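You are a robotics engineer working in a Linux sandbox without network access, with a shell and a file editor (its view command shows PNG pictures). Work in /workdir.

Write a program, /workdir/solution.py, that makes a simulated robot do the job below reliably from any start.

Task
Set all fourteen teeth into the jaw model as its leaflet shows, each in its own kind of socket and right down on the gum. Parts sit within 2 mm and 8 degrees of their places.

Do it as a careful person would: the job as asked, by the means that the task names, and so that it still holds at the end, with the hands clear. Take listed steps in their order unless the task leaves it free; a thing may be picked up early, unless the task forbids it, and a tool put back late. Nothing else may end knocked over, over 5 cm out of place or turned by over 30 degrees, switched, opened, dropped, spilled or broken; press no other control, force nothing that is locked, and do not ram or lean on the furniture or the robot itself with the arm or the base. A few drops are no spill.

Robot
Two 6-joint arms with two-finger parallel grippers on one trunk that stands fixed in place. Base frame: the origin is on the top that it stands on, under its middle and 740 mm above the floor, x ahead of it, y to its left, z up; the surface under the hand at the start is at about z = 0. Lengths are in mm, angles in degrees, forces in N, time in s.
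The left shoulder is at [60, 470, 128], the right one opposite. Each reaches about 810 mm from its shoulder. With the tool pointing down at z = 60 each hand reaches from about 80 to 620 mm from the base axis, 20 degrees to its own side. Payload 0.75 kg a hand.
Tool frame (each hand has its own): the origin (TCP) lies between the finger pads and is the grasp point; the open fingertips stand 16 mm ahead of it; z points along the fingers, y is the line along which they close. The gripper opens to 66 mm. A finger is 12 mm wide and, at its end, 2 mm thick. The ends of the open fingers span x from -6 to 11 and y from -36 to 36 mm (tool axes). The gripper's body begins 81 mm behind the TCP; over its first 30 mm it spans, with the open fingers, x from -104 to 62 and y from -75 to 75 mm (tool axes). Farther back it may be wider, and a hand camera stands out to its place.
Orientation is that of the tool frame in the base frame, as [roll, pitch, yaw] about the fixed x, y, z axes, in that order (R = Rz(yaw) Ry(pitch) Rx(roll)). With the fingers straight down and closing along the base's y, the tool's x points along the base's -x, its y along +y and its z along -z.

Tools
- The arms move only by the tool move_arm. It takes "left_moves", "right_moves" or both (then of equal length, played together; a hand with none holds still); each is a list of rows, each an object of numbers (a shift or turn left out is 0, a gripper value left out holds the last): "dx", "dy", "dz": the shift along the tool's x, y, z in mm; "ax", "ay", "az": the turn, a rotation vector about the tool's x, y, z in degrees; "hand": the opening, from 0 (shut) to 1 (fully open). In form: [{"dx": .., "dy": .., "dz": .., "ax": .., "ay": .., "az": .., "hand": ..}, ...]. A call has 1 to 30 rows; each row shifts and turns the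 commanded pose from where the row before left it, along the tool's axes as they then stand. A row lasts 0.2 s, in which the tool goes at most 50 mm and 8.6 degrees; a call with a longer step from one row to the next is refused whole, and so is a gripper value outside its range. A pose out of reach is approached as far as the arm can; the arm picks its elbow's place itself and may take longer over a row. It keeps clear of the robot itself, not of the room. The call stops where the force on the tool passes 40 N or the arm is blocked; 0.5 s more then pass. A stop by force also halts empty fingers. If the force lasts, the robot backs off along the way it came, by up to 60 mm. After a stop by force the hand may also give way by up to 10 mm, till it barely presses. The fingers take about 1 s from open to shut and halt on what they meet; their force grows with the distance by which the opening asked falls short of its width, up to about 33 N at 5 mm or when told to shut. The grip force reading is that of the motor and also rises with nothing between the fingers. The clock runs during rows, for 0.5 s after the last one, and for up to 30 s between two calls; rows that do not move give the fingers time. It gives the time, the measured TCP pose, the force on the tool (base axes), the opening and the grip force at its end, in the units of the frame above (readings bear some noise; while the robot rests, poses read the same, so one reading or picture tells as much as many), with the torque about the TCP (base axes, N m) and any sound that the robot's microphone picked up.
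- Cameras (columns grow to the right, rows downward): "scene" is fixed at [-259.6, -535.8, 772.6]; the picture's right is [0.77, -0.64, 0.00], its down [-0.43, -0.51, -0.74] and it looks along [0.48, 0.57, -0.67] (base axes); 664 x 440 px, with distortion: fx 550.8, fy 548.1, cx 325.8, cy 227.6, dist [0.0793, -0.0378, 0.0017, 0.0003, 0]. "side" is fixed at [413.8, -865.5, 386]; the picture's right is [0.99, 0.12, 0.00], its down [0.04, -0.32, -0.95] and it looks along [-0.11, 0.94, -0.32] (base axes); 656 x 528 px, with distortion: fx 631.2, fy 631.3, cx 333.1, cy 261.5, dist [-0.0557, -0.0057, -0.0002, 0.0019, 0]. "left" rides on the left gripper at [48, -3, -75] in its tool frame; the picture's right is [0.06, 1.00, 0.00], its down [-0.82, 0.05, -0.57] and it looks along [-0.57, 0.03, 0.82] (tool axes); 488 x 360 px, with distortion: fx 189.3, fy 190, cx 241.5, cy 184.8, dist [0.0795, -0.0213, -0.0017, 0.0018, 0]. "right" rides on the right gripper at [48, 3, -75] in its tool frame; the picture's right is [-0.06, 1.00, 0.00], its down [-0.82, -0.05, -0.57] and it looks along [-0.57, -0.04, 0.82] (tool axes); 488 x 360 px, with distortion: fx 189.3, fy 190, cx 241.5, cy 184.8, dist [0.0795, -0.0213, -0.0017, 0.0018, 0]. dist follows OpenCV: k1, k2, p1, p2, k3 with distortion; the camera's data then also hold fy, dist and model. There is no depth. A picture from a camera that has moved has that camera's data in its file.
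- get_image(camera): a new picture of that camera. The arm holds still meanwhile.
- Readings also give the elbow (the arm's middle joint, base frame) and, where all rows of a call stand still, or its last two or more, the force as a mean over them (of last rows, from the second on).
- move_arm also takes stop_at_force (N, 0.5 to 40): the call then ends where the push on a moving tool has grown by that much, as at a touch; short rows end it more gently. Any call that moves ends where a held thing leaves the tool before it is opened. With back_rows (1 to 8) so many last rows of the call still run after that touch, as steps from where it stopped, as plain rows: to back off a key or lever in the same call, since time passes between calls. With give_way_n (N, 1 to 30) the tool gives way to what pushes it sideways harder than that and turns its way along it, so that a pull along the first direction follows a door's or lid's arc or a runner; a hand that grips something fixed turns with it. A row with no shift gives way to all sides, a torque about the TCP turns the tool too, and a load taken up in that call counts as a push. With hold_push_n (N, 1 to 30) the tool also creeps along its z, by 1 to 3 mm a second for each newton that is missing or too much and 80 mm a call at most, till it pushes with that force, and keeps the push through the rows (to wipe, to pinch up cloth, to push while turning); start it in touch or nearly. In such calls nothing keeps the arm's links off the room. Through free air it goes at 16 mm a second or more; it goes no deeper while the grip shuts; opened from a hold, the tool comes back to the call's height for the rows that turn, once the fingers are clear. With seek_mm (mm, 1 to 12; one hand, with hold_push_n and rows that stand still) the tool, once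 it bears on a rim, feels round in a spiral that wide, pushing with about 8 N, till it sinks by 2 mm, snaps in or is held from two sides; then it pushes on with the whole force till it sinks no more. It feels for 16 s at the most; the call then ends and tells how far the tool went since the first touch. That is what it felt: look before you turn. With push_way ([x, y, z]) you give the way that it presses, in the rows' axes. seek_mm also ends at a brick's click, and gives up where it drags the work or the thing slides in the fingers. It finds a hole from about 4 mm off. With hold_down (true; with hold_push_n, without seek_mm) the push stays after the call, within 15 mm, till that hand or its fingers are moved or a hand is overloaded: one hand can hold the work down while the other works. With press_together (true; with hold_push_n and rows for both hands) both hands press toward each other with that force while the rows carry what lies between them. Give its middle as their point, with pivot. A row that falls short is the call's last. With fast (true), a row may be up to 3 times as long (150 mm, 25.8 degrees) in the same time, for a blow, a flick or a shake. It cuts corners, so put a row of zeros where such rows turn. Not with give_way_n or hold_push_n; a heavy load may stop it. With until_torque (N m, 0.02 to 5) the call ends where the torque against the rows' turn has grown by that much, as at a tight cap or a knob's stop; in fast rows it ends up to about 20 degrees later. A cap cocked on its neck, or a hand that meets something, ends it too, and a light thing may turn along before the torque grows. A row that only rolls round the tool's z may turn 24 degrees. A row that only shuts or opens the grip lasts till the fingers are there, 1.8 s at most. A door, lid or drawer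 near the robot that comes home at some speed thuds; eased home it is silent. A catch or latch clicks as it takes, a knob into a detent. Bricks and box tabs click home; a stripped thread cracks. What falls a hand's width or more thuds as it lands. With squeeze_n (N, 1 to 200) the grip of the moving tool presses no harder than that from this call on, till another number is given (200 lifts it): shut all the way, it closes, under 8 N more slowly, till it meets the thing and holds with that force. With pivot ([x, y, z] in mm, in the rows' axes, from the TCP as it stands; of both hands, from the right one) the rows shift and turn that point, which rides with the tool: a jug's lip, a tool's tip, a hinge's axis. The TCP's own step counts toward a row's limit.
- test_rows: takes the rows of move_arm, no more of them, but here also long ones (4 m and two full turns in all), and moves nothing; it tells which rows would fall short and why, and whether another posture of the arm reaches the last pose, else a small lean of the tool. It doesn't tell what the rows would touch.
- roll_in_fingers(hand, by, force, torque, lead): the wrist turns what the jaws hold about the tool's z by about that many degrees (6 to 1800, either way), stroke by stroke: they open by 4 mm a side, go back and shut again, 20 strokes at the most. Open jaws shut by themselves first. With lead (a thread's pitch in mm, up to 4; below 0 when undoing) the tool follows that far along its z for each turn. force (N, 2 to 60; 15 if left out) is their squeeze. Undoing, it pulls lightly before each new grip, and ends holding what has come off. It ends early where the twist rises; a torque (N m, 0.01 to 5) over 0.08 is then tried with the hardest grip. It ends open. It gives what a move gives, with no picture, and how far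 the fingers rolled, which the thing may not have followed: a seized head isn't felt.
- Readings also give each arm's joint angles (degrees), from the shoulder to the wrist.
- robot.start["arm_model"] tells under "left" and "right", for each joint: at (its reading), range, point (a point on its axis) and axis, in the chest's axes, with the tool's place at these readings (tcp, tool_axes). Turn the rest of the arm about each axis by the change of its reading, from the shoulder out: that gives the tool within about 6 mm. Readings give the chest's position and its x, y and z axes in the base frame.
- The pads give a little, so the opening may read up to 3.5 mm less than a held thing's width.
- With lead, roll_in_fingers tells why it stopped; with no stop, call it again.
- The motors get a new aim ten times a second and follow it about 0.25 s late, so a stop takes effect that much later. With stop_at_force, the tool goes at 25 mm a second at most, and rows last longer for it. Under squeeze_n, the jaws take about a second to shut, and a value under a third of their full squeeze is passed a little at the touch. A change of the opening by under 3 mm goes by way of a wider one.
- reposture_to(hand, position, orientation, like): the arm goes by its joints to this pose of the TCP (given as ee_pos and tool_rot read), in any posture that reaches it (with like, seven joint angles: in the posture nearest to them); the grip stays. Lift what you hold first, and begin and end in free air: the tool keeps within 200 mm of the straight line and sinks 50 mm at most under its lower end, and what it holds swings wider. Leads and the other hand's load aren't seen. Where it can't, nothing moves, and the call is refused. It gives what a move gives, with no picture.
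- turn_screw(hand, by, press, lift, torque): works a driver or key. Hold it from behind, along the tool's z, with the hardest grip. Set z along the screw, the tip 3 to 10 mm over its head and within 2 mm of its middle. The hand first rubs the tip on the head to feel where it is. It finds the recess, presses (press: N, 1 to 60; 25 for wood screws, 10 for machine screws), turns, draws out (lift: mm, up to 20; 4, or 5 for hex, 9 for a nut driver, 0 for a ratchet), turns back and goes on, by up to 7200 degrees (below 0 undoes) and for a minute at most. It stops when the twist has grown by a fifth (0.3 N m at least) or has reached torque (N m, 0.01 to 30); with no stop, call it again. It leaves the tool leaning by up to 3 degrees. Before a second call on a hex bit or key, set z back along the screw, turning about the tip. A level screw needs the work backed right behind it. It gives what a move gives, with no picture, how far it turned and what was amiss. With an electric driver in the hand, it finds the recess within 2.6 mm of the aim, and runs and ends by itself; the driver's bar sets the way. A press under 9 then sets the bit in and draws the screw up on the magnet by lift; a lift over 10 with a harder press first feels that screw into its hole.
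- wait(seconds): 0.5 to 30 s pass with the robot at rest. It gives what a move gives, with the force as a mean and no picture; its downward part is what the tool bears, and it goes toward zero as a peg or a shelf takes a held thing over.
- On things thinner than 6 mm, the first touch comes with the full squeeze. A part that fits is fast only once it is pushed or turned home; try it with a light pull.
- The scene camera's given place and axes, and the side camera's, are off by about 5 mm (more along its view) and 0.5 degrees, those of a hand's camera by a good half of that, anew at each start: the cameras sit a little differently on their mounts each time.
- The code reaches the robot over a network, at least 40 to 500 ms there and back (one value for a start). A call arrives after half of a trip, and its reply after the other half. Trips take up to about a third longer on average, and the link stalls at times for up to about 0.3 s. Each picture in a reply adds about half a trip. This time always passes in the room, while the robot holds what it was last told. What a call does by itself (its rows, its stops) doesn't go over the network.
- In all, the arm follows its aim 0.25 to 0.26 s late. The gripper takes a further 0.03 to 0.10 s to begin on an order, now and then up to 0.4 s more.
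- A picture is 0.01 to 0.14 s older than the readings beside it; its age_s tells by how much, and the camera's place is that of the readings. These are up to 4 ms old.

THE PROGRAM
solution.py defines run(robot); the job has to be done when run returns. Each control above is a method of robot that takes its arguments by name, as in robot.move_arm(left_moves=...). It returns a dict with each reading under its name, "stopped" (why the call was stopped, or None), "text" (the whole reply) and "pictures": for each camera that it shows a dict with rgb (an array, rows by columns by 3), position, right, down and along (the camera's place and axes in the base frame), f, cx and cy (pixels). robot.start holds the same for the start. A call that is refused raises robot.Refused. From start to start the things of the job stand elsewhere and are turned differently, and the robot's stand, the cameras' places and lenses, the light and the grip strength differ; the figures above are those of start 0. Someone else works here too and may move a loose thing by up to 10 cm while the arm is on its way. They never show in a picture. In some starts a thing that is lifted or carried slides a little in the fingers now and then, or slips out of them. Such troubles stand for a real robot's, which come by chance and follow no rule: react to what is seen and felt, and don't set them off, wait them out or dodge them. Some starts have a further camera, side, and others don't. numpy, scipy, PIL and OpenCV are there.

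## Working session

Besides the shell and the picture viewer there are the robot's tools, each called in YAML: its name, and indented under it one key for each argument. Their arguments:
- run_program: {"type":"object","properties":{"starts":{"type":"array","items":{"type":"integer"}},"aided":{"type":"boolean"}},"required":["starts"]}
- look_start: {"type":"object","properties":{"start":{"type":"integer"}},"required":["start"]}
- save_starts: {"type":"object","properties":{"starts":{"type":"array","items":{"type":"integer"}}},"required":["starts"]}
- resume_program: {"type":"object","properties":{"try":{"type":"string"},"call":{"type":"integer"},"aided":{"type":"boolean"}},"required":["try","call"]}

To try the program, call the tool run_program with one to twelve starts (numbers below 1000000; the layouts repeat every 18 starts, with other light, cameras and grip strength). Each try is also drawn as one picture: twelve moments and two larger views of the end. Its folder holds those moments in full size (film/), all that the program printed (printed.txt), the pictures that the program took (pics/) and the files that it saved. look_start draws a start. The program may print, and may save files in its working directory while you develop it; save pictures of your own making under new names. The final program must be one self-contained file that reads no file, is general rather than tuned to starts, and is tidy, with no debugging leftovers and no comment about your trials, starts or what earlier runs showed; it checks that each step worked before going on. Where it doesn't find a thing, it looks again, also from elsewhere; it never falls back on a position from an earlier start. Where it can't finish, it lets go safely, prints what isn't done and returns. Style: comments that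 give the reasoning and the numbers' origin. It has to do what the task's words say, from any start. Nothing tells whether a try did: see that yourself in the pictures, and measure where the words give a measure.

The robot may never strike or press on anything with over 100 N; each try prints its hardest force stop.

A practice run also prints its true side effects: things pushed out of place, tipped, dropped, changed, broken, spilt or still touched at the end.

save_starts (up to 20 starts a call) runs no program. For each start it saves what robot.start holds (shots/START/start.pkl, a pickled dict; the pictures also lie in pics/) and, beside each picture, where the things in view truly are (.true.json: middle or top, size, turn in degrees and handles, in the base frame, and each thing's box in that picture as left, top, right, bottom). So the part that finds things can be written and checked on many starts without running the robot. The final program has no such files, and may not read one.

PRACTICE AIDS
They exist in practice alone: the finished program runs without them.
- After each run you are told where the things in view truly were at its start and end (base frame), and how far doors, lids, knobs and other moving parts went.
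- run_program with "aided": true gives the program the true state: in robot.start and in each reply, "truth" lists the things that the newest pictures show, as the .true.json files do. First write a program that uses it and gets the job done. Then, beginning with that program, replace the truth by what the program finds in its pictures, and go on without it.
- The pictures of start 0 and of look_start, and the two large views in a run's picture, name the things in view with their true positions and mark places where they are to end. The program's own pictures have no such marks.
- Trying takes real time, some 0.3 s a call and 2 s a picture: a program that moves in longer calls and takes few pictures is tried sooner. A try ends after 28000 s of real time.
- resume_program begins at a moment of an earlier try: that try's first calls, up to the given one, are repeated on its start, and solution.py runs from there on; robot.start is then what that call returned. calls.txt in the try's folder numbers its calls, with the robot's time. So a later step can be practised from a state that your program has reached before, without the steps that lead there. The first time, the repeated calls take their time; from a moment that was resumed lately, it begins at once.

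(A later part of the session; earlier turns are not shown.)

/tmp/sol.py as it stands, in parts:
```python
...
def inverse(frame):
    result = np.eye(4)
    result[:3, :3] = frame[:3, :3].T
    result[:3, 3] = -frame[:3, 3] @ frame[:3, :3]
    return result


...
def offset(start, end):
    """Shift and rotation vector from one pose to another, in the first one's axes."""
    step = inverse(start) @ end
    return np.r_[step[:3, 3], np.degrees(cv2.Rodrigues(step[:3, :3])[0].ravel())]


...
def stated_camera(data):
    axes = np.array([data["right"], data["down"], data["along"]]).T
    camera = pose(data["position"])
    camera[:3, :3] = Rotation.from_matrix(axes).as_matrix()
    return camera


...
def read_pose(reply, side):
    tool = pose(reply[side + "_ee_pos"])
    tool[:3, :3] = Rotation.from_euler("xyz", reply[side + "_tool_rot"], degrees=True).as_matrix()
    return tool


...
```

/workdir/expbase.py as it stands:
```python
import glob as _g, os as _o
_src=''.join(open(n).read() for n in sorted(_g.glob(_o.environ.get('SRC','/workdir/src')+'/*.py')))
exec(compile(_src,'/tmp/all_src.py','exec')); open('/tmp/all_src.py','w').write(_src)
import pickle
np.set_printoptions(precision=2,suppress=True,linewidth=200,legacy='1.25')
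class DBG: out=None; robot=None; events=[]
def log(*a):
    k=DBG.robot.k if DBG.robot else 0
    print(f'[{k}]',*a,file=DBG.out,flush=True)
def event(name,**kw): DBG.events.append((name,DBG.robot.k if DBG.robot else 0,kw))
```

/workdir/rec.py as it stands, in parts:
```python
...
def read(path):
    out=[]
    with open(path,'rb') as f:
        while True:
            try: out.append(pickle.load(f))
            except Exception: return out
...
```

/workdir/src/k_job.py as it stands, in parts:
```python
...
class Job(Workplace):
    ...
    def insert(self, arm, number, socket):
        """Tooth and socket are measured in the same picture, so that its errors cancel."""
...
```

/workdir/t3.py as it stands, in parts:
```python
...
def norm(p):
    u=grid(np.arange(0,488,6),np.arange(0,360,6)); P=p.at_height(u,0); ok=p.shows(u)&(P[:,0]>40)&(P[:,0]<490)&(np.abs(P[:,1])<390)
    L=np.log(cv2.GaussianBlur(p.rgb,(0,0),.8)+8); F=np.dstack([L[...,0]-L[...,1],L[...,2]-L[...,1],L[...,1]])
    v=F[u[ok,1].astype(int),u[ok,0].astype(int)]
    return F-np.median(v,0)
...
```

run_program:
  starts: [1008,1009,1010,1011,1012,1013,1014,1015,1016,1017,1018,1019]

```text
start 1008: the program ran to its end; ended at 796 s after 475 calls; force stops 0; side effects: none; picture: runs/022_start1008/film.png
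truly, at the start (base frame, mm): jaw model base middle [352.0, -56.0, 19.0], turned -2.0 degrees; incisor tooth middle [275.0, -385.0, 23.0], turned -174.0 degrees; incisor tooth middle [183.0, -78.0, 23.0], turned 70.0 degrees; canine tooth middle [131.0, 108.0, 25.0], turned -34.0 degrees; premolar tooth middle [88.0, 68.0, 21.0], turned 91.0 degrees; premolar tooth middle [454.0, 171.0, 21.0], turned -8.0 degrees; molar tooth middle [117.0, 251.0, 21.0], turned 151.0 degrees; molar tooth middle [306.0, 72.0, 21.0], turned 98.0 degrees; incisor tooth middle [166.0, -168.0, 23.0], turned -110.0 degrees; incisor tooth middle [207.0, 311.0, 23.0], turned 108.0 degrees; canine tooth middle [437.0, 70.0, 25.0], turned 80.0 degrees; premolar tooth middle [376.0, -322.0, 21.0], turned -95.0 degrees; premolar tooth middle [476.0, 218.0, 21.0], turned -44.0 degrees; molar tooth middle [108.0, 17.0, 21.0], turned -162.0 degrees; molar tooth middle [418.0, 260.0, 21.0], turned -162.0 degrees; driver module middle [355.0, -455.0, 21.0], turned 0.0 degrees
truly, at the end (base frame, mm): jaw model base middle [352.0, -56.0, 19.0], turned -2.0 degrees; incisor tooth middle [341.0, -119.0, 42.0], turned 167.0 degrees; incisor tooth middle [376.0, -113.0, 42.0], turned -150.0 degrees; canine tooth middle [310.0, -99.0, 44.0], turned -49.0 degrees; premolar tooth middle [416.0, -67.0, 40.0], turned -114.0 degrees; premolar tooth middle [288.0, -62.0, 40.0], turned -69.0 degrees; molar tooth middle [282.0, -36.0, 40.0], turned -80.0 degrees; molar tooth middle [425.0, -42.0, 40.0], turned 75.0 degrees; incisor tooth middle [325.0, -112.0, 42.0], turned 149.0 degrees; incisor tooth middle [359.0, -119.0, 42.0], turned 8.0 degrees; canine tooth middle [391.0, -102.0, 44.0], turned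 43.0 degrees; premolar tooth middle [406.0, -86.0, 40.0], turned -124.0 degrees; premolar tooth middle [298.0, -82.0, 40.0], turned -59.0 degrees; molar tooth middle [430.0, -10.0, 40.0], turned 85.0 degrees; molar tooth middle [279.0, -5.0, 40.0], turned 91.0 degrees; cooling fan middle [245.0, -455.0, 30.0], turned 0.0 degrees
calls 475 cpu 44 misses 0 troubles 1
14 of 14 teeth are set.

start 1009: the program ran to its end; ended at 1092 s after 536 calls; force stops 0; side effects: none; picture: runs/022_start1009/film.png
truly, at the start (base frame, mm): jaw model base middle [298.0, 34.0, 19.0], turned -91.0 degrees; incisor tooth middle [176.0, -162.0, 23.0], turned 24.0 degrees; incisor tooth middle [123.0, -13.0, 23.0], turned -75.0 degrees; canine tooth middle [444.0, -38.0, 25.0], turned -20.0 degrees; premolar tooth middle [430.0, 21.0, 21.0], turned 148.0 degrees; premolar tooth middle [162.0, 87.0, 21.0], turned -146.0 degrees; molar tooth middle [431.0, 84.0, 21.0], turned 111.0 degrees; molar tooth middle [454.0, 169.0, 21.0], turned 126.0 degrees; incisor tooth middle [473.0, -169.0, 23.0], turned -31.0 degrees; incisor tooth middle [182.0, 264.0, 7.0], turned 165.0 degrees; canine tooth middle [443.0, -87.0, 25.0], turned 94.0 degrees; premolar tooth middle [142.0, -57.0, 21.0], turned 50.0 degrees; premolar tooth middle [455.0, 267.0, 21.0], turned 35.0 degrees; molar tooth middle [381.0, -310.0, 21.0], turned -121.0 degrees; molar tooth middle [117.0, 291.0, 21.0], turned -177.0 degrees; tooth rack middle [310.0, 210.0, 11.0], turned -90.0 degrees
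truly, at the end (base frame, mm): jaw model base middle [298.0, 34.0, 19.0], turned -91.0 degrees; incisor tooth middle [235.0, 44.0, 42.0], turned 77.0 degrees; incisor tooth middle [240.0, 9.0, 42.0], turned -61.0 degrees; canine tooth middle [254.0, 76.0, 44.0], turned 43.0 degrees; premolar tooth middle [288.0, -30.0, 40.0], turned 157.0 degrees; premolar tooth middle [271.0, 88.0, 40.0], turned 31.0 degrees; molar tooth middle [344.0, -43.0, 40.0], turned 177.0 degrees; molar tooth middle [348.0, 108.0, 40.0], turned 1.0 degrees; incisor tooth middle [235.0, 26.0, 42.0], turned 100.0 degrees; incisor tooth middle [241.0, 61.0, 42.0], turned -121.0 degrees; canine tooth middle [252.0, -6.0, 44.0], turned 134.0 degrees; premolar tooth middle [291.0, 97.0, 40.0], turned 21.0 degrees; premolar tooth middle [268.0, -20.0, 40.0], turned -34.0 degrees; molar tooth middle [313.0, -38.0, 40.0], turned 166.0 degrees; molar tooth middle [317.0, 105.0, 40.0], turned 11.0 degrees; cooling fan middle [245.0, -405.0, 30.0], turned 0.0 degrees
calls 536 cpu 51 misses 0 troubles 2
Trying again: the incisor at [111.  59.  28.] is gone.
14 of 14 teeth are set.

start 1010: the program ran to its end; ended at 848 s after 505 calls; force stops 0; side effects: none; picture: runs/022_start1010/film.png
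truly, at the start (base frame, mm): jaw model base middle [303.0, 10.0, 19.0], turned -90.0 degrees; incisor tooth middle [439.0, -115.0, 23.0], turned 33.0 degrees; incisor tooth middle [221.0, -211.0, 8.0], turned -69.0 degrees; canine tooth middle [158.0, 102.0, 25.0], turned 160.0 degrees; premolar tooth middle [462.0, 133.0, 21.0], turned 38.0 degrees; premolar tooth middle [360.0, 345.0, 21.0], turned -101.0 degrees; molar tooth middle [250.0, 329.0, 21.0], turned 125.0 degrees; molar tooth middle [414.0, 330.0, 21.0], turned -140.0 degrees; incisor tooth middle [377.0, -126.0, 23.0], turned 0.0 degrees; incisor tooth middle [264.0, 140.0, 23.0], turned -3.0 degrees; canine tooth middle [185.0, -90.0, 25.0], turned 175.0 degrees; premolar tooth middle [86.0, -132.0, 21.0], turned -112.0 degrees; premolar tooth middle [319.0, 304.0, 21.0], turned 96.0 degrees; molar tooth middle [438.0, 52.0, 21.0], turned 141.0 degrees; molar tooth middle [196.0, -151.0, 21.0], turned 19.0 degrees; driver module middle [355.0, -405.0, 21.0], turned 0.0 degrees
truly, at the end (base frame, mm): jaw model base middle [303.0, 10.0, 19.0], turned -90.0 degrees; incisor tooth middle [240.0, 1.0, 42.0], turned 101.0 degrees; incisor tooth middle [240.0, 19.0, 42.0], turned 79.0 degrees; canine tooth middle [258.0, -31.0, 44.0], turned -45.0 degrees; premolar tooth middle [275.0, 63.0, 40.0], turned 32.0 degrees; premolar tooth middle [295.0, 73.0, 40.0], turned 22.0 degrees; molar tooth middle [320.0, 81.0, 40.0], turned -167.0 degrees; molar tooth middle [351.0, 86.0, 40.0], turned 3.0 degrees; incisor tooth middle [246.0, -16.0, 42.0], turned 120.0 degrees; incisor tooth middle [246.0, 35.0, 42.0], turned 59.0 degrees; canine tooth middle [258.0, 50.0, 44.0], turned 43.0 degrees; premolar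 tooth middle [295.0, -54.0, 40.0], turned 159.0 degrees; premolar tooth middle [275.0, -44.0, 40.0], turned 148.0 degrees; molar tooth middle [320.0, -62.0, 40.0], turned 167.0 degrees; molar tooth middle [351.0, -66.0, 40.0], turned 177.0 degrees; cooling fan middle [245.0, -405.0, 30.0], turned 0.0 degrees
calls 505 cpu 38 misses 0 troubles 1
14 of 14 teeth are set.

start 1011: the program ran to its end; ended at 794 s after 466 calls; force stops 0; side effects: none; picture: runs/022_start1011/film.png
truly, at the start (base frame, mm): jaw model base middle [303.0, 10.0, 19.0], turned -90.0 degrees; incisor tooth middle [120.0, -175.0, 23.0], turned 158.0 degrees; incisor tooth middle [446.0, 14.0, 23.0], turned 20.0 degrees; canine tooth middle [255.0, -296.0, 25.0], turned -125.0 degrees; premolar tooth middle [441.0, 205.0, 21.0], turned 153.0 degrees; premolar tooth middle [107.0, 80.0, 21.0], turned -138.0 degrees; molar tooth middle [128.0, -72.0, 21.0], turned -75.0 degrees; molar tooth middle [232.0, 127.0, 13.0], turned -164.0 degrees; incisor tooth middle [446.0, -188.0, 23.0], turned -177.0 degrees; incisor tooth middle [427.0, 103.0, 23.0], turned 115.0 degrees; canine tooth middle [442.0, -50.0, 25.0], turned -126.0 degrees; premolar tooth middle [197.0, -275.0, 21.0], turned 108.0 degrees; premolar tooth middle [314.0, 358.0, 21.0], turned 137.0 degrees; molar tooth middle [311.0, -303.0, 21.0], turned 99.0 degrees; molar tooth middle [122.0, 333.0, 21.0], turned 174.0 degrees; tooth rack middle [310.0, 210.0, 11.0], turned -90.0 degrees
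truly, at the end (base frame, mm): jaw model base middle [303.0, 10.0, 19.0], turned -90.0 degrees; incisor tooth middle [246.0, -15.0, 42.0], turned -60.0 degrees; incisor tooth middle [246.0, 35.0, 42.0], turned 59.0 degrees; canine tooth middle [258.0, -30.0, 44.0], turned 136.0 degrees; premolar tooth middle [295.0, -53.0, 40.0], turned 158.0 degrees; premolar tooth middle [294.0, 74.0, 40.0], turned 24.0 degrees; molar tooth middle [320.0, -62.0, 40.0], turned 168.0 degrees; molar tooth middle [320.0, 81.0, 40.0], turned 12.0 degrees; incisor tooth middle [240.0, 1.0, 42.0], turned 101.0 degrees; incisor tooth middle [240.0, 19.0, 42.0], turned 79.0 degrees; canine tooth middle [258.0, 51.0, 44.0], turned -136.0 degrees; premolar tooth middle [275.0, -43.0, 40.0], turned 148.0 degrees; premolar tooth middle [275.0, 64.0, 40.0], turned -148.0 degrees; molar tooth middle [351.0, -66.0, 40.0], turned 177.0 degrees; molar tooth middle [351.0, 86.0, 40.0], turned 2.0 degrees; cooling fan middle [245.0, -405.0, 30.0], turned 0.0 degrees
calls 466 cpu 40 misses 1 troubles 1
14 of 14 teeth are set.

start 1012: the program ran to its end; ended at 866 s after 416 calls; force stops 0; side effects: none; picture: runs/022_start1012/film.png
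truly, at the start (base frame, mm): jaw model base middle [304.0, -8.0, 19.0], turned -92.0 degrees; incisor tooth middle [172.0, -168.0, 23.0], turned 146.0 degrees; incisor tooth middle [430.0, -104.0, 23.0], turned -112.0 degrees; canine tooth middle [246.0, -303.0, 25.0], turned 37.0 degrees; premolar tooth middle [169.0, 249.0, 21.0], turned -155.0 degrees; premolar tooth middle [461.0, 268.0, 21.0], turned 171.0 degrees; molar tooth middle [146.0, 52.0, 21.0], turned 160.0 degrees; molar tooth middle [302.0, 306.0, 21.0], turned 174.0 degrees; incisor tooth middle [328.0, -290.0, 23.0], turned 152.0 degrees; incisor tooth middle [367.0, 323.0, 23.0], turned 33.0 degrees; canine tooth middle [437.0, -161.0, 25.0], turned -62.0 degrees; premolar tooth middle [104.0, -41.0, 21.0], turned -8.0 degrees; premolar tooth middle [448.0, -24.0, 21.0], turned 169.0 degrees; molar tooth middle [468.0, -211.0, 21.0], turned -130.0 degrees; molar tooth middle [446.0, 139.0, 21.0], turned -156.0 degrees; tooth rack middle [310.0, 210.0, 11.0], turned -90.0 degrees
truly, at the end (base frame, mm): jaw model base middle [304.0, -8.0, 19.0], turned -92.0 degrees; incisor tooth middle [246.0, -31.0, 42.0], turned 119.0 degrees; incisor tooth middle [248.0, 20.0, 42.0], turned -122.0 degrees; canine tooth middle [260.0, 35.0, 44.0], turned -138.0 degrees; premolar tooth middle [297.0, 56.0, 40.0], turned 20.0 degrees; premolar tooth middle [278.0, 47.0, 40.0], turned -150.0 degrees; molar tooth middle [350.0, -85.0, 40.0], turned -4.0 degrees; molar tooth middle [323.0, 63.0, 40.0], turned -169.0 degrees; incisor tooth middle [241.0, 3.0, 42.0], turned 77.0 degrees; incisor tooth middle [241.0, -15.0, 42.0], turned -79.0 degrees; canine tooth middle [258.0, -47.0, 44.0], turned -46.0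 degrees; premolar tooth middle [274.0, -60.0, 40.0], turned 147.0 degrees; premolar tooth middle [293.0, -71.0, 40.0], turned 156.0 degrees; molar tooth middle [319.0, -80.0, 40.0], turned 165.0 degrees; molar tooth middle [355.0, 66.0, 40.0], turned 1.0 degrees; cooling fan middle [245.0, -405.0, 30.0], turned 0.0 degrees
calls 416 cpu 40 misses 0 troubles 1
14 of 14 teeth are set.

start 1013: the program ran to its end; ended at 777 s after 450 calls; force stops 0; side effects: none; picture: runs/022_start1013/film.png
truly, at the start (base frame, mm): jaw model base middle [303.0, 10.0, 19.0], turned -90.0 degrees; incisor tooth middle [345.0, -332.0, 23.0], turned 115.0 degrees; incisor tooth middle [119.0, -66.0, 23.0], turned 24.0 degrees; canine tooth middle [146.0, 57.0, 25.0], turned 121.0 degrees; premolar tooth middle [138.0, 153.0, 21.0], turned 107.0 degrees; premolar tooth middle [471.0, 172.0, 21.0], turned 129.0 degrees; molar tooth middle [455.0, 245.0, 21.0], turned -70.0 degrees; molar tooth middle [454.0, -40.0, 21.0], turned 157.0 degrees; incisor tooth middle [444.0, -104.0, 23.0], turned 80.0 degrees; incisor tooth middle [367.0, 377.0, 23.0], turned 75.0 degrees; canine tooth middle [182.0, -97.0, 25.0], turned -151.0 degrees; premolar tooth middle [326.0, -291.0, 21.0], turned 162.0 degrees; premolar tooth middle [449.0, 40.0, 21.0], turned -178.0 degrees; molar tooth middle [413.0, -283.0, 21.0], turned 66.0 degrees; molar tooth middle [447.0, 110.0, 21.0], turned 119.0 degrees; tooth rack middle [310.0, -190.0, 11.0], turned -90.0 degrees
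truly, at the end (base frame, mm): jaw model base middle [303.0, 10.0, 19.0], turned -90.0 degrees; incisor tooth middle [240.0, 19.0, 42.0], turned 79.0 degrees; incisor tooth middle [246.0, 36.0, 42.0], turned -120.0 degrees; canine tooth middle [258.0, 51.0, 44.0], turned 44.0 degrees; premolar tooth middle [275.0, -44.0, 40.0], turned -33.0 degrees; premolar tooth middle [275.0, 64.0, 40.0], turned -148.0 degrees; molar tooth middle [351.0, 86.0, 40.0], turned 3.0 degrees; molar tooth middle [351.0, -66.0, 40.0], turned -2.0 degrees; incisor tooth middle [246.0, -15.0, 42.0], turned 118.0 degrees; incisor tooth middle [240.0, 1.0, 42.0], turned -79.0 degrees; canine tooth middle [258.0, -30.0, 44.0], turned 135.0 degrees; premolar tooth middle [294.0, -54.0, 40.0], turned 156.0 degrees; premolar tooth middle [294.0, 73.0, 40.0], turned -158.0 degrees; molar tooth middle [320.0, -62.0, 40.0], turned -12.0 degrees; molar tooth middle [320.0, 82.0, 40.0], turned -166.0 degrees; cooling fan middle [245.0, -405.0, 30.0], turned 0.0 degrees
calls 450 cpu 34 misses 0 troubles 1
14 of 14 teeth are set.

start 1014: the program ran to its end; ended at 907 s after 460 calls; force stops 0; side effects: none; picture: runs/022_start1014/film.png
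truly, at the start (base frame, mm): jaw model base middle [321.0, 10.0, 19.0], turned -91.0 degrees; incisor tooth middle [249.0, -295.0, 23.0], turned -62.0 degrees; incisor tooth middle [301.0, -320.0, 23.0], turned 55.0 degrees; canine tooth middle [458.0, 90.0, 25.0], turned -2.0 degrees; premolar tooth middle [124.0, -6.0, 21.0], turned -102.0 degrees; premolar tooth middle [182.0, 3.0, 21.0], turned -86.0 degrees; molar tooth middle [480.0, 282.0, 21.0], turned -59.0 degrees; molar tooth middle [286.0, 370.0, 21.0], turned -171.0 degrees; incisor tooth middle [296.0, -122.0, 23.0], turned 75.0 degrees; incisor tooth middle [485.0, 24.0, 23.0], turned 61.0 degrees; canine tooth middle [166.0, -191.0, 25.0], turned -140.0 degrees; premolar tooth middle [170.0, -54.0, 21.0], turned 11.0 degrees; premolar tooth middle [128.0, 227.0, 21.0], turned 89.0 degrees; molar tooth middle [154.0, -107.0, 21.0], turned -124.0 degrees; molar tooth middle [468.0, 144.0, 21.0], turned 37.0 degrees; tooth rack middle [310.0, -190.0, 11.0], turned -90.0 degrees
truly, at the end (base frame, mm): jaw model base middle [321.0, 10.0, 19.0], turned -91.0 degrees; incisor tooth middle [258.0, 20.0, 42.0], turned -103.0 degrees; incisor tooth middle [258.0, 3.0, 42.0], turned -81.0 degrees; canine tooth middle [277.0, 51.0, 44.0], turned -137.0 degrees; premolar tooth middle [314.0, 73.0, 40.0], turned -159.0 degrees; premolar tooth middle [311.0, -54.0, 40.0], turned 157.0 degrees; molar tooth middle [371.0, 85.0, 40.0], turned 2.0 degrees; molar tooth middle [340.0, 81.0, 40.0], turned 12.0 degrees; incisor tooth middle [265.0, 37.0, 42.0], turned 60.0 degrees; incisor tooth middle [264.0, -14.0, 42.0], turned 121.0 degrees; canine tooth middle [275.0, -30.0, 44.0], turned 134.0 degrees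; premolar tooth middle [292.0, -43.0, 40.0], turned -33.0 degrees; premolar tooth middle [294.0, 64.0, 40.0], turned 31.0 degrees; molar tooth middle [367.0, -67.0, 40.0], turned -4.0 degrees; molar tooth middle [337.0, -62.0, 40.0], turned -14.0 degrees; cooling fan middle [245.0, -405.0, 30.0], turned 0.0 degrees
calls 460 cpu 39 misses 1 troubles 1
14 of 14 teeth are set.

start 1015: the program ran to its end; ended at 891 s after 485 calls; force stops 0; side effects: none; picture: runs/022_start1015/film.png
truly, at the start (base frame, mm): jaw model base middle [303.0, 110.0, 19.0], turned -90.0 degrees; incisor tooth middle [478.0, 27.0, 23.0], turned -78.0 degrees; incisor tooth middle [136.0, -74.0, 23.0], turned -161.0 degrees; canine tooth middle [107.0, -17.0, 25.0], turned -46.0 degrees; premolar tooth middle [89.0, 227.0, 21.0], turned -51.0 degrees; premolar tooth middle [286.0, 407.0, 21.0], turned -123.0 degrees; molar tooth middle [415.0, 247.0, 21.0], turned 137.0 degrees; molar tooth middle [141.0, 205.0, 21.0], turned 62.0 degrees; incisor tooth middle [464.0, -124.0, 23.0], turned -114.0 degrees; incisor tooth middle [448.0, 173.0, 23.0], turned 49.0 degrees; canine tooth middle [445.0, -67.0, 25.0], turned 63.0 degrees; premolar tooth middle [256.0, -241.0, 21.0], turned -117.0 degrees; premolar tooth middle [462.0, 105.0, 21.0], turned -133.0 degrees; molar tooth middle [467.0, -22.0, 21.0], turned 108.0 degrees; molar tooth middle [148.0, 58.0, 21.0], turned -53.0 degrees; tooth rack middle [310.0, -90.0, 11.0], turned -90.0 degrees
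truly, at the end (base frame, mm): jaw model base middle [303.0, 110.0, 19.0], turned -90.0 degrees; incisor tooth middle [246.0, 84.0, 42.0], turned 120.0 degrees; incisor tooth middle [240.0, 119.0, 42.0], turned -101.0 degrees; canine tooth middle [258.0, 151.0, 44.0], turned -133.0 degrees; premolar tooth middle [275.0, 164.0, 40.0], turned -148.0 degrees; premolar tooth middle [275.0, 56.0, 40.0], turned 148.0 degrees; molar tooth middle [320.0, 38.0, 40.0], turned 167.0 degrees; molar tooth middle [319.0, 182.0, 40.0], turned -167.0 degrees; incisor tooth middle [240.0, 101.0, 42.0], turned -78.0 degrees; incisor tooth middle [246.0, 135.0, 42.0], turned -120.0 degrees; canine tooth middle [258.0, 70.0, 44.0], turned 136.0 degrees; premolar tooth middle [294.0, 174.0, 40.0], turned -158.0 degrees; premolar tooth middle [294.0, 46.0, 40.0], turned 158.0 degrees; molar tooth middle [351.0, 186.0, 40.0], turned 3.0 degrees; molar tooth middle [352.0, 34.0, 40.0], turned 177.0 degrees; lamp bar middle [225.0, -435.0, 5.0], turned -88.0 degrees
calls 485 cpu 40 misses 0 troubles 2
Trying again: the jaw is not where it was.
14 of 14 teeth are set.

start 1016: the program ran to its end; ended at 861 s after 437 calls; force stops 0; side effects: none; picture: runs/022_start1016/film.png
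truly, at the start (base frame, mm): jaw model base middle [310.0, 24.0, 19.0], turned -88.0 degrees; incisor tooth middle [468.0, -141.0, 23.0], turned 131.0 degrees; incisor tooth middle [242.0, -306.0, 23.0], turned -78.0 degrees; canine tooth middle [59.0, -136.0, 25.0], turned 25.0 degrees; premolar tooth middle [453.0, -58.0, 21.0], turned -64.0 degrees; premolar tooth middle [448.0, 114.0, 21.0], turned 27.0 degrees; molar tooth middle [127.0, 187.0, 21.0], turned -82.0 degrees; molar tooth middle [84.0, 133.0, 21.0], turned 92.0 degrees; incisor tooth middle [131.0, -172.0, 23.0], turned 131.0 degrees; incisor tooth middle [365.0, 347.0, 23.0], turned 53.0 degrees; canine tooth middle [171.0, -78.0, 25.0], turned 179.0 degrees; premolar tooth middle [237.0, -166.0, 21.0], turned -65.0 degrees; premolar tooth middle [465.0, 62.0, 21.0], turned -148.0 degrees; molar tooth middle [167.0, 128.0, 21.0], turned -148.0 degrees; molar tooth middle [483.0, 328.0, 21.0], turned 71.0 degrees; tooth rack middle [321.0, -194.0, 11.0], turned -67.0 degrees
truly, at the end (base frame, mm): jaw model base middle [310.0, 24.0, 19.0], turned -89.0 degrees; incisor tooth middle [253.0, 48.0, 42.0], turned -118.0 degrees; incisor tooth middle [247.0, 14.0, 42.0], turned 103.0 degrees; canine tooth middle [266.0, -18.0, 44.0], turned 137.0 degrees; premolar tooth middle [303.0, -40.0, 40.0], turned -20.0 degrees; premolar tooth middle [281.0, 77.0, 40.0], turned -146.0 degrees; molar tooth middle [356.0, 101.0, 40.0], turned -176.0 degrees; molar tooth middle [329.0, -47.0, 40.0], turned -10.0 degrees; incisor tooth middle [254.0, -3.0, 42.0], turned 121.0 degrees; incisor tooth middle [246.0, 31.0, 42.0], turned -99.0 degrees; canine tooth middle [264.0, 64.0, 44.0], turned 46.0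 degrees; premolar tooth middle [283.0, -30.0, 40.0], turned 150.0 degrees; premolar tooth middle [300.0, 88.0, 40.0], turned 24.0 degrees; molar tooth middle [360.0, -50.0, 40.0], turned 179.0 degrees; molar tooth middle [325.0, 96.0, 40.0], turned -165.0 degrees; cooling fan middle [245.0, -405.0, 30.0], turned 0.0 degrees
calls 437 cpu 41 misses 1 troubles 2
Trying again: the fingers came down [2. 0. 6.] mm off the molar.
14 of 14 teeth are set.

start 1017: the program ran to its end; ended at 838 s after 466 calls; force stops 0; side effects: none; picture: runs/022_start1017/film.png
truly, at the start (base frame, mm): jaw model base middle [303.0, 22.0, 19.0], turned -90.0 degrees; incisor tooth middle [172.0, 19.0, 23.0], turned -64.0 degrees; incisor tooth middle [462.0, -275.0, 23.0], turned 54.0 degrees; canine tooth middle [265.0, -328.0, 25.0], turned -108.0 degrees; premolar tooth middle [148.0, 147.0, 21.0], turned 115.0 degrees; premolar tooth middle [441.0, -43.0, 21.0], turned -120.0 degrees; molar tooth middle [433.0, 78.0, 21.0], turned -152.0 degrees; molar tooth middle [151.0, -35.0, 21.0], turned -164.0 degrees; incisor tooth middle [274.0, -283.0, 23.0], turned 64.0 degrees; incisor tooth middle [458.0, 198.0, 23.0], turned -76.0 degrees; canine tooth middle [442.0, 9.0, 25.0], turned 147.0 degrees; premolar tooth middle [109.0, -187.0, 21.0], turned 98.0 degrees; premolar tooth middle [276.0, 324.0, 21.0], turned 77.0 degrees; molar tooth middle [445.0, -123.0, 21.0], turned 163.0 degrees; molar tooth middle [178.0, 333.0, 21.0], turned 115.0 degrees; tooth rack middle [310.0, -190.0, 11.0], turned -90.0 degrees
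truly, at the end (base frame, mm): jaw model base middle [303.0, 22.0, 19.0], turned -90.0 degrees; incisor tooth middle [246.0, 47.0, 42.0], turned -120.0 degrees; incisor tooth middle [240.0, 31.0, 42.0], turned -101.0 degrees; canine tooth middle [257.0, -19.0, 44.0], turned -45.0 degrees; premolar tooth middle [295.0, 85.0, 40.0], turned 22.0 degrees; premolar tooth middle [275.0, 76.0, 40.0], turned -149.0 degrees; molar tooth middle [351.0, 97.0, 40.0], turned 2.0 degrees; molar tooth middle [319.0, -49.0, 40.0], turned -13.0 degrees; incisor tooth middle [239.0, 13.0, 42.0], turned -80.0 degrees; incisor tooth middle [246.0, -3.0, 42.0], turned -62.0 degrees; canine tooth middle [258.0, 63.0, 44.0], turned -136.0 degrees; premolar tooth middle [294.0, -42.0, 40.0], turned 158.0 degrees; premolar tooth middle [275.0, -32.0, 40.0], turned -32.0 degrees; molar tooth middle [351.0, -54.0, 40.0], turned 176.0 degrees; molar tooth middle [320.0, 93.0, 40.0], turned 13.0 degrees; cooling fan middle [245.0, -405.0, 30.0], turned 0.0 degrees
calls 466 cpu 41 misses 0 troubles 1
14 of 14 teeth are set.

start 1018: the program ran to its end; ended at 954 s after 472 calls; force stops 0; side effects: none; picture: runs/022_start1018/film.png
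truly, at the start (base frame, mm): jaw model base middle [305.0, 17.0, 19.0], turned -96.0 degrees; incisor tooth middle [460.0, -40.0, 7.0], turned 99.0 degrees; incisor tooth middle [166.0, -247.0, 23.0], turned -73.0 degrees; canine tooth middle [268.0, -285.0, 25.0], turned -8.0 degrees; premolar tooth middle [282.0, 339.0, 21.0], turned -34.0 degrees; premolar tooth middle [442.0, 345.0, 21.0], turned 71.0 degrees; molar tooth middle [452.0, 218.0, 21.0], turned 113.0 degrees; molar tooth middle [336.0, 341.0, 21.0], turned 44.0 degrees; incisor tooth middle [164.0, 107.0, 23.0], turned -124.0 degrees; incisor tooth middle [447.0, 268.0, 23.0], turned 74.0 degrees; canine tooth middle [123.0, -22.0, 25.0], turned 47.0 degrees; premolar tooth middle [102.0, -200.0, 21.0], turned 44.0 degrees; premolar tooth middle [467.0, 148.0, 21.0], turned 41.0 degrees; molar tooth middle [451.0, -94.0, 13.0], turned -159.0 degrees; molar tooth middle [463.0, 41.0, 21.0], turned 12.0 degrees; tooth rack middle [310.0, 210.0, 11.0], turned -90.0 degrees
truly, at the end (base frame, mm): jaw model base middle [305.0, 16.0, 19.0], turned -96.0 degrees; incisor tooth middle [251.0, 47.0, 42.0], turned -125.0 degrees; incisor tooth middle [241.0, 14.0, 42.0], turned -85.0 degrees; canine tooth middle [257.0, -19.0, 44.0], turned 130.0 degrees; premolar tooth middle [282.0, 73.0, 40.0], turned 26.0 degrees; premolar tooth middle [272.0, -34.0, 40.0], turned -37.0 degrees; molar tooth middle [315.0, -57.0, 40.0], turned 162.0 degrees; molar tooth middle [329.0, 86.0, 40.0], turned -173.0 degrees; incisor tooth middle [246.0, -3.0, 42.0], turned 114.0 degrees; incisor tooth middle [243.0, 32.0, 42.0], turned -106.0 degrees; canine tooth middle [265.0, 61.0, 44.0], turned -142.0 degrees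; premolar tooth middle [291.0, -46.0, 40.0], turned 153.0 degrees; premolar tooth middle [303.0, 80.0, 40.0], turned 18.0 degrees; molar tooth middle [361.0, 87.0, 40.0], turned -3.0 degrees; molar tooth middle [346.0, -64.0, 40.0], turned -8.0 degrees; cooling fan middle [245.0, -405.0, 30.0], turned 0.0 degrees
calls 472 cpu 42 misses 0 troubles 1
14 of 14 teeth are set.

start 1019: the program ran to its end; ended at 984 s after 487 calls; force stops 0; side effects: none; picture: runs/022_start1019/film.png
truly, at the start (base frame, mm): jaw model base middle [273.0, 4.0, 19.0], turned -88.0 degrees; incisor tooth middle [145.0, -112.0, 23.0], turned -101.0 degrees; incisor tooth middle [114.0, -31.0, 23.0], turned -63.0 degrees; canine tooth middle [457.0, -144.0, 25.0], turned 39.0 degrees; premolar tooth middle [211.0, 345.0, 21.0], turned 178.0 degrees; premolar tooth middle [582.0, 240.0, 21.0], turned -22.0 degrees; molar tooth middle [433.0, -28.0, 21.0], turned 157.0 degrees; molar tooth middle [67.0, 127.0, 21.0], turned -152.0 degrees; incisor tooth middle [281.0, -276.0, 23.0], turned -41.0 degrees; incisor tooth middle [172.0, 148.0, 23.0], turned 81.0 degrees; canine tooth middle [477.0, 43.0, 25.0], turned 152.0 degrees; premolar tooth middle [232.0, -307.0, 21.0], turned 62.0 degrees; premolar tooth middle [451.0, 131.0, 21.0], turned -21.0 degrees; molar tooth middle [171.0, -279.0, 21.0], turned -69.0 degrees; molar tooth middle [379.0, 338.0, 21.0], turned -55.0 degrees; tooth rack middle [310.0, 210.0, 11.0], turned -90.0 degrees
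truly, at the end (base frame, mm): jaw model base middle [273.0, 5.0, 19.0], turned -88.0 degrees; incisor tooth middle [217.0, -23.0, 42.0], turned 122.0 degrees; incisor tooth middle [210.0, 11.0, 42.0], turned 81.0 degrees; canine tooth middle [230.0, -38.0, 44.0], turned -42.0 degrees; premolar tooth middle [243.0, 57.0, 40.0], turned 35.0 degrees; premolar tooth middle [267.0, -59.0, 40.0], turned -20.0 degrees; molar tooth middle [324.0, -69.0, 40.0], turned 180.0 degrees; molar tooth middle [318.0, 82.0, 40.0], turned 5.0 degrees; incisor tooth middle [210.0, -7.0, 42.0], turned -77.0 degrees; incisor tooth middle [215.0, 28.0, 42.0], turned -118.0 degrees; canine tooth middle [226.0, 43.0, 44.0], turned -134.0 degrees; premolar tooth middle [247.0, -51.0, 40.0], turned -30.0 degrees; premolar tooth middle [261.0, 67.0, 40.0], turned 24.0 degrees; molar tooth middle [292.0, -66.0, 40.0], turned 170.0 degrees; molar tooth middle [287.0, 77.0, 40.0], turned 15.0 degrees; cooling fan middle [245.0, -405.0, 30.0], turned 0.0 degrees
calls 487 cpu 44 misses 0 troubles 5
Trying again: no grip fits the premolar at [580. 244.  26.].
Trying again: the fingers came down [ 2. -0.  8.] mm off the premolar.
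Trying again: the fingers came down [ 2. -0.  7.] mm off the premolar.
Trying again: the fingers came down [1. 0. 5.] mm off the premolar.
14 of 14 teeth are set.
```

```bash
cd /workdir; grep -B7 -A1 "came down" runs/022_start1019/log.txt | cut -c1-150; grep -A12 "came down \[1. 0. 5" runs/022_start1019/log.txt | cut -c1-150; grep -B5 -A6 "came down" runs/022_start1016/log.txt | cut -c1-150; grep "leaflet" runs/022_start1019/log.txt | cut -c1-80; grep -B8 -A6 "gone" runs/022_start1009/log.txt | cut -c1-150;  grep -B4 "not where" runs/022_start1015/log.txt | cut -c1-150
```

```text
[247]  jaw 0.92 120 [ 0.17  0.    0.43  0.1   0.47 -0.06] [0.4  0.06 0.31]
[247]   confirm 9 -1.4230436990008108
[247] == premolar [579.87 244.06  26.15] t 492.0
[250]  examine left [579.87 244.06  26.15] (array([577.98, 243.65,  26.57]), 0.86, 'tilt', 0) others 1
[252]  examine left [579.87 244.06  26.15] (array([580.65, 244.97,  26.37]), 0.96, 'tilt', 0) others 1
[252]  plan 1 9.2 left lean 15
[257]  hover 0.93 [-3.03  0.7  -1.6 ] [-0.26 -0.08 -1.03]
[258] PRINT Trying again: the fingers came down [ 2. -0.  8.] mm off the premolar.
[259] == premolar [577.62 245.68  24.77] t 518.3
[262]  examine left [577.62 245.68  24.77] (array([581.02, 244.95,  26.27]), 0.95, 'tilt', 1) others 1
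[262]  plan 1 9.8 left lean 29
[267]  hover 0.77 [-3.31 -0.36 -0.25] [-0.12  0.09 -1.47]
[268] PRINT Trying again: the fingers came down [ 2. -0.  7.] mm off the premolar.
[269] == premolar [577.71 244.6   26.02] t 541.5
[272]  examine left [577.71 244.6   26.02] (array([580.78, 244.88,  25.89]), 0.96, 'tilt', 1) others 1
[272]  plan 1 12.0 left lean 29
[276]  hover 0.94 [-3.46 -1.78  1.42] [ 0.46 -0.47 -0.44]
[277] PRINT Trying again: the fingers came down [1. 0. 5.] mm off the premolar.
[278] == premolar [577.32 243.1   27.31] t 563.8
[277] PRINT Trying again: the fingers came down [1. 0. 5.] mm off the premolar.
[278] == premolar [577.32 243.1   27.31] t 563.8
[281]  examine left [577.32 243.1   27.31] (array([576.03, 241.39,  25.24]), 0.72, 'tilt', 0) others 1
[283]  examine left [577.32 243.1   27.31] (array([578.78, 242.54,  26.51]), 0.89, 'tilt', 0) others 1
[283]  plan 1 12.3 left lean 45
[287]  hover 0.93 [-2.24  0.67 -4.29] [0.01 0.03 1.32]
[289]  grip [0.67 0.29 4.08] 18.0 20.2
[291]  inhand 0.84 [ 0.26  1.54  4.97  0.61 -0.82 -0.8 ] alt 0.86 [ 0.44  1.69  5.    0.86 -1.17 -0.17]
[291]  deliver 1 7.3 None [410.  45.   0.]
[293]  inhand 0.85 [-0.01  0.12 -0.03  0.11 -0.   -0.19]
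[295]  put down [-0.18  0.77  0.91 -0.15  0.23  0.17] [-1.1  0.6  6.5]
[298] == premolar [410.36  45.76  26.91] t 606.0
[301]  examine left [410.36  45.76  26.91] (array([412.77,  45.78,  23.75]), 0.94, 'tilt', 0) others 2
[149]   confirm 10 -3.7580535713184204
[149] == molar [169.59 127.44  24.54] t 288.7
[152]  examine left [169.59 127.44  24.54] (array([169.05, 128.3 ,  25.26]), 0.93, 'tilt', 0) others 1
[152]  plan 0 4.4 right lean 15
[158]  hover 0.95 [ 0.27 -2.09 -1.81] [-0.08  0.18  0.46]
[159] PRINT Trying again: the fingers came down [2. 0. 6.] mm off the molar.
[160] == molar [169.31 126.22  23.45] t 317.2
[163]  examine left [169.31 126.22  23.45] (array([167.56, 123.84,  24.02]), 0.95, 'tilt', 0) others 1
[163]  plan 0 4.2 right lean 15
[169]  hover 0.96 [2.83 4.68 2.2 ] [ 0.06 -0.56 -0.89]
[171]  grip [1.07 1.45 2.9 ] 27.3 29.4
[173]  inhand 0.88 [ 0.12  0.07 -0.73 -0.55  0.38  0.56]
[34] leaflet [527. -15.] 0.0
[75] survey 20 leaflet [524. -24.] 0.0 14 [('m', 61, 127, 0.96), ('m', 430, -26,
[345]  inhand 0.75 [-3.12 -0.16  1.21 -0.75  2.41 -1.05] alt 0.83 [-1.37  0.05  1.63 -0.83  6.21  0.1 ]
[345]  deliver 1 5.4 None [110.  60.   0.]
[347]  inhand 0.8 [-3.81 -0.15  0.11  0.27  1.09 -0.59] alt 0.83 [-0.29 -0.13  0.33  0.2  -7.16 -0.74]
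[350]  put down [ 0.34  1.48  3.27 -0.15 -1.01  0.88] [ 1.8  1.4 12.2]
[353] == incisor [110.85  58.72  28.27] t 708.3
[356]  examine left [110.85  58.72  28.27] None others 2
[358]  examine left [110.85  58.72  28.27] None others 2
[358]   best [113.92  61.24  27.48] tilt 1 0.24 0.24
[358] PRINT Trying again: the incisor at [111.  59.  28.] is gone.
[362]  search incisor [141.66  79.54   7.24] 0.87
[362]  search incisor [117.15 -17.6   24.04] 0.92
[362]  search incisor [142.09  80.8    7.52] 0.89
[362]  search incisor [117.09 -16.81  23.74] 0.87
[362] == incisor [ 471.32 -169.83   24.26] t 724.7
[366]  examine right [ 471.32 -169.83   24.26] (array([ 470.84, -169.59,   23.94]), 0.94, 'tilt', 0) others 1
[181]  jaw 0.97 118 [  1.54   8.24 -12.01   2.67   0.32   0.28] [0.28 0.08 0.37]
[183]  inhand 0.95 [ 0.04 -0.02  0.44 -0.13 -0.46 -0.22]
[183]  jaw 0.11 10 [-2.99 -0.92 -0.67 -0.    0.09 -0.  ] [0.93 0.29 0.89]
[186]  seek jaw [307.98 102.86  45.  ] True (0.99, 124, array([-14.23,   7.58,   9.3 ,   0.99,   1.14,  -0.72]))
[186] PRINT Trying again: the jaw is not where it was.
```

```bash
cd /workdir; grep -B12 -A14 "not where" runs/022_start1015/log.txt | cut -c1-150; grep "misses" runs/022_start*/log.txt | cut -c1-130 | head -12; python - <<'EOF'
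import sys; sys.path.insert(0,'/workdir')
import rec,numpy as np
for run,side,ks in (('1019','left',(255,256,258,259,268,277,288)),('1016','right',(156,157,159,170)),('1015','left',(179,180,181,182,183)),('1015','right',(179,180,181,182,183))):
    R=rec.read(f'/workdir/runs/022_start{run}/rec.pkl')
    for k in ks:
        r=R[k][2]
        print(run,k,R[k][0][:4],r.get(side+'_ee_pos'),r.get(side+'_force'),r.get(side+'_torque'),r.get(side+'_joint angles'))
EOF
```

```text
[167] == premolar [ 262.59 -241.28   22.95] t 309.1
[170]  examine right [ 262.59 -241.28   22.95] (array([ 261.64, -239.54,   25.21]), 0.97, 'tilt', 0) others 1
[170]  plan 0 1.9 right lean 0
[175]  hover 0.98 [ 0.08 -2.08  1.71] [ 0.03 -0.34 -1.22]
[177]  grip [-0.61  1.02  0.27] 21.1 23.4
[179]  inhand 0.95 [-0.11 -0.12  0.31  0.    0.33 -0.56]
[179]  deliver 0 1.7 8 [ 63.68 -10.51  37.  ]
[181]  inhand 0.94 [ 0.08  0.01  0.25  0.04 -0.3  -0.39]
[181]  jaw 0.97 118 [  1.54   8.24 -12.01   2.67   0.32   0.28] [0.28 0.08 0.37]
[183]  inhand 0.95 [ 0.04 -0.02  0.44 -0.13 -0.46 -0.22]
[183]  jaw 0.11 10 [-2.99 -0.92 -0.67 -0.    0.09 -0.  ] [0.93 0.29 0.89]
[186]  seek jaw [307.98 102.86  45.  ] True (0.99, 124, array([-14.23,   7.58,   9.3 ,   0.99,   1.14,  -0.72]))
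[186] PRINT Trying again: the jaw is not where it was.
[186]  deliver 1 0.0 None [185.  15.   0.]
[188]  inhand 0.94 [ 0.14 -0.   -0.04  0.06 -0.16 -0.12]
[190]  put down [ 0.14  1.09  2.04  0.05 -0.35  0.06] [ 0.  -2.8  8.3]
[193] == premolar [292.65 406.1   24.44] t 358.1
[197]  examine left [292.65 406.1   24.44] (array([292.51, 405.28,  25.06]), 0.95, 'tilt', 0) others 1
[197]  plan 0 0.0 left lean 0
[202]  hover 0.98 [-2.77  2.26  2.43] [-0.03 -0.58  5.03]
[204]  grip [ 0.02 -0.93 -0.02] 21.1 23.4
[206]  inhand 0.8 [ 0.33  0.38 -0.08  0.4   0.06  0.14] alt 0.81 [ 0.6   0.46 -1.01  0.56  0.97  0.25]
[206]  deliver 0 0.0 6 [ 53.83 -29.99  37.  ]
[208]  inhand 0.9 [-0.09  0.18  0.41  0.41 -0.35  0.98]
[208]  jaw 0.9 209 [ 1.3  -7.99  0.2   0.11 -0.12  0.15] [0.07 0.06 0.31]
[210]  inhand 0.92 [-0.18 -0.07  0.23 -0.13  0.06 -0.18]
[210]  jaw 0.88 154 [0.13 0.12 0.02 0.08 0.23 0.1 ] [0.06 0.05 0.23]
runs/022_start1008/log.txt:[34] misses [0.28 0.39 0.5  0.5  0.53 0.61 0.75 0.77 0.89 0.93 1.06 1.26]
runs/022_start1009/log.txt:[34] misses [0.17 0.19 0.28 0.48 0.68 0.69 0.75 0.76 0.78 0.86 0.89 1.73]
runs/022_start1010/log.txt:[34] misses [0.18 0.22 0.32 0.35 0.59 0.65 0.69 0.96 0.98 1.11 1.19 1.2 ]
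runs/022_start1011/log.txt:[34] misses [0.37 0.42 0.6  0.66 0.7  0.7  0.74 0.97 1.08 1.23 1.25 1.74]
runs/022_start1012/log.txt:[34] misses [0.53 0.59 0.66 0.7  0.84 0.99 1.15 1.19 1.48 1.75 2.06 2.72]
runs/022_start1013/log.txt:[34] misses [0.32 0.36 0.43 0.48 0.51 0.52 0.61 0.68 0.72 0.99 1.01 1.07]
runs/022_start1014/log.txt:[36] misses [0.44 0.58 0.74 0.75 1.   1.24 1.27 1.28 1.59 1.61 1.67 2.18]
runs/022_start1015/log.txt:[34] misses [0.28 0.39 0.41 0.5  0.52 0.59 0.66 0.72 0.8  0.88 1.11 1.74]
runs/022_start1016/log.txt:[34] misses [0.17 0.27 0.37 0.54 0.6  0.63 0.92 0.97 0.98 1.07 1.13 1.18]
runs/022_start1017/log.txt:[34] misses [0.26 0.27 0.34 0.36 0.37 0.37 0.49 0.55 1.11 1.13 1.21 1.45]
runs/022_start1018/log.txt:[34] misses [0.29 0.39 0.45 0.46 0.54 0.68 0.79 0.79 0.83 0.88 0.97 1.25]
runs/022_start1019/log.txt:[34] misses [0.21 0.23 0.23 0.25 0.62 0.77 0.88 1.08 1.16 1.22 1.41 1.8 ]
1019 255 move [586.6, 241.0, 68.1] [3.7, -1.8, 0.9] [0.17, 0.19, -0.05] [18.5, 51.6, 0.0, 39.6, 14.6, 88.9, 85.1]
1019 256 move [586.4, 242.8, 72.5] [-8.5, 3.6, -1.1] [0.09, -0.16, 0.01] [18.4, 50.9, 0.0, 40.1, 14.3, 88.8, 85.4]
1019 258 move [585.4, 243.3, 41.7] [2.9, -1.0, 2.2] [0.13, 0.17, -0.07] [18.3, 50.8, 0.0, 46.1, 14.7, 82.7, 82.6]
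1019 259 move [586.5, 242.7, 108.8] [-16.4, 6.1, -3.0] [0.02, -0.2, 0.03] [18.2, 50.5, 0.0, 34.0, 15.0, 94.4, 85.9]
1019 268 move [586.4, 245.0, 39.4] [2.9, -0.3, 3.7] [0.13, 0.21, -0.13] [13.6, 54.1, 0.0, 43.8, 28.4, 86.2, 77.3]
1019 277 move [582.9, 239.7, 41.7] [3.2, -1.6, 3.8] [0.16, 0.2, -0.14] [14.3, 52.2, 0.0, 46.8, 28.3, 83.9, -102.0]
1019 288 move [584.1, 246.9, 30.1] [4.1, 0.2, 3.6] [0.07, 0.17, -0.2] [9.0, 54.7, 0.0, 50.6, 44.2, 83.6, 72.7]
1016 156 move [167.3, 117.2, 60.0] [-1.3, -9.6, -1.0] [0.09, 0.03, 0.02] [83.5, 52.9, 0.0, 38.4, -11.9, 82.8, -128.3]
1016 157 move [165.2, 117.8, 66.9] [0.6, 5.4, 0.7] [-0.21, 0.11, 0.01] [83.5, 51.4, 0.0, 40.0, -11.1, 81.6, -127.7]
1016 159 move [168.1, 116.8, 36.3] [0.6, 1.2, 2.9] [-0.24, 0.11, -0.04] [83.3, 51.8, 0.0, 45.1, -11.7, 76.0, -127.5]
1016 170 move [172.3, 122.5, 37.4] [-0.6, 0.5, 2.9] [-0.2, 0.14, -0.05] [83.1, 52.8, 0.0, 43.1, -12.2, 76.1, 52.8]
1015 179 get_ None None None None
1015 180 move [226.4, 467.3, 199.8] [1.5, -0.6, 0.7] [0.02, -0.07, 0.0] [6.5, -36.7, 0.0, 127.7, -4.6, 89.8, 9.2]
1015 181 get_ None None None None
1015 182 move [226.3, 467.4, 199.7] [1.4, 0.0, 0.5] [-0.01, -0.08, 0.01] [6.5, -36.7, 0.0, 127.7, -4.6, 89.8, 9.2]
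1015 183 get_ None None None None
1015 179 get_ None None None None
1015 180 move [298.6, 40.2, 113.2] [-4.7, -11.3, -2.7] [-0.15, 0.03, -0.06] [66.5, 55.9, 0.0, 21.5, -4.7, 105.9, -92.9]
1015 181 get_ None None None None
1015 182 move [295.6, 33.0, 72.1] [-5.9, -13.5, 7.5] [-0.22, 0.23, -0.02] [66.8, 51.6, 0.0, 37.9, -5.2, 95.4, -92.7]
1015 183 get_ None None None None
```

```bash
cd /workdir; cat > t26.py <<'EOF'
from expbase import *
import rec,glob
D=[]
for f in sorted(glob.glob('runs/022_start*/rec.pkl')):
    R=rec.read(f); s=R[0][2]; last=s
    M={side:inverse(read_pose(s,side))@stated_camera(s['pictures'][side]) for side in ('left','right')}
    for k,(n,kw,r) in enumerate(R):
        if n=='move_arm' and isinstance(r,dict): last=r
        if n=='get_image':
            side=kw['camera']; d=r['pictures'][side]
            o=offset(read_pose(last,side)@M[side],stated_camera(d))
            D.append((np.linalg.norm(o[:3]),f[14:18],k,side,o,last[side+'_joint angles'][3],d['age_s']))
D.sort(key=lambda x:-x[0])
print(len(D),np.percentile([d[0] for d in D],[50,90,99,99.9]))
for d in D[:10]: print(*d[1:])
R=rec.read('runs/022_start1015/rec.pkl'); print(R[180][1]['right_moves'][-3:]); print(R[180][2]['text'][:300]); print({k:v for k,v in R[181][2].items() if k!='pictures'})
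EOF
python t26.py | cut -c1-420
```

```text
1700 [0.97 3.33 4.15 5.23]
1015 181 right [-0.83  3.25 -5.24 -0.09 -0.94 -0.54] 21.5 0.093
1019 311 left [-4.46 -3.33 -2.22  0.15  0.13 -0.24] 34.1 0.037
1016 152 left [-3.88  1.51  2.57 -0.08 -0.06 -0.01] 97.9 0.024
1016 102 left [-4.39  0.22  1.2   0.05 -0.2  -0.11] 116.7 0.032
1016 125 left [-4.15  1.1   1.01  0.06 -0.17 -0.11] 104.7 0.028
1016 115 left [-4.31 -0.26  0.36  0.08 -0.11 -0.  ] 81.3 0.05
1018 87 left [ 3.45  2.38  1.07  0.16 -0.19  0.19] 80.4 0.045
1016 137 left [-4.21  0.56  0.84  0.08 -0.15 -0.03] 54.1 0.035
1018 17 left [ 1.18  3.33  2.45 -0.04  0.01  0.25] 84.0 0.035
1016 71 left [-4.17 -0.82  0.56 -0.02 -0.12 -0.17] 134.0 0.047
[{'dx': -17.292510984548528, 'dy': -10.607531197895867, 'dz': 5.569619870991232, 'ax': 0.019085447557216598, 'ay': -0.0032688234002139576, 'az': -7.724250612663954}, {'dx': -15.946856182853423, 'dy': -9.880880652719952, 'dz': 7.062850130653231, 'ax': 0.01710120368757096, 'ay': -0.008885593524559983, 'az': -7.729734435323822}, {'dx': -14.888879363966709, 'dy': -8.918689367309952, 'dz': 8.433426849934136, 'ax': 0.01646
time_s: 335.3
left_ee_pos: [226.4, 467.3, 199.8]
left_tool_rot: [175.3, 0.0, -177.3]
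left_force: [1.5, -0.6, 0.7]
left_torque: [0.02, -0.07, 0.0]
left_width: 37.0
left_gripper_force: 0.0
left_joint angles: [6.5, -36.7, 0.0, 127.7, -4.6, 89.8, 9.2]
left_elbow: [-70.9, 485.0, 404.0]
right_ee_pos: [298
{'stopped': None, 'text': 'taken', 'taken': ''}
```

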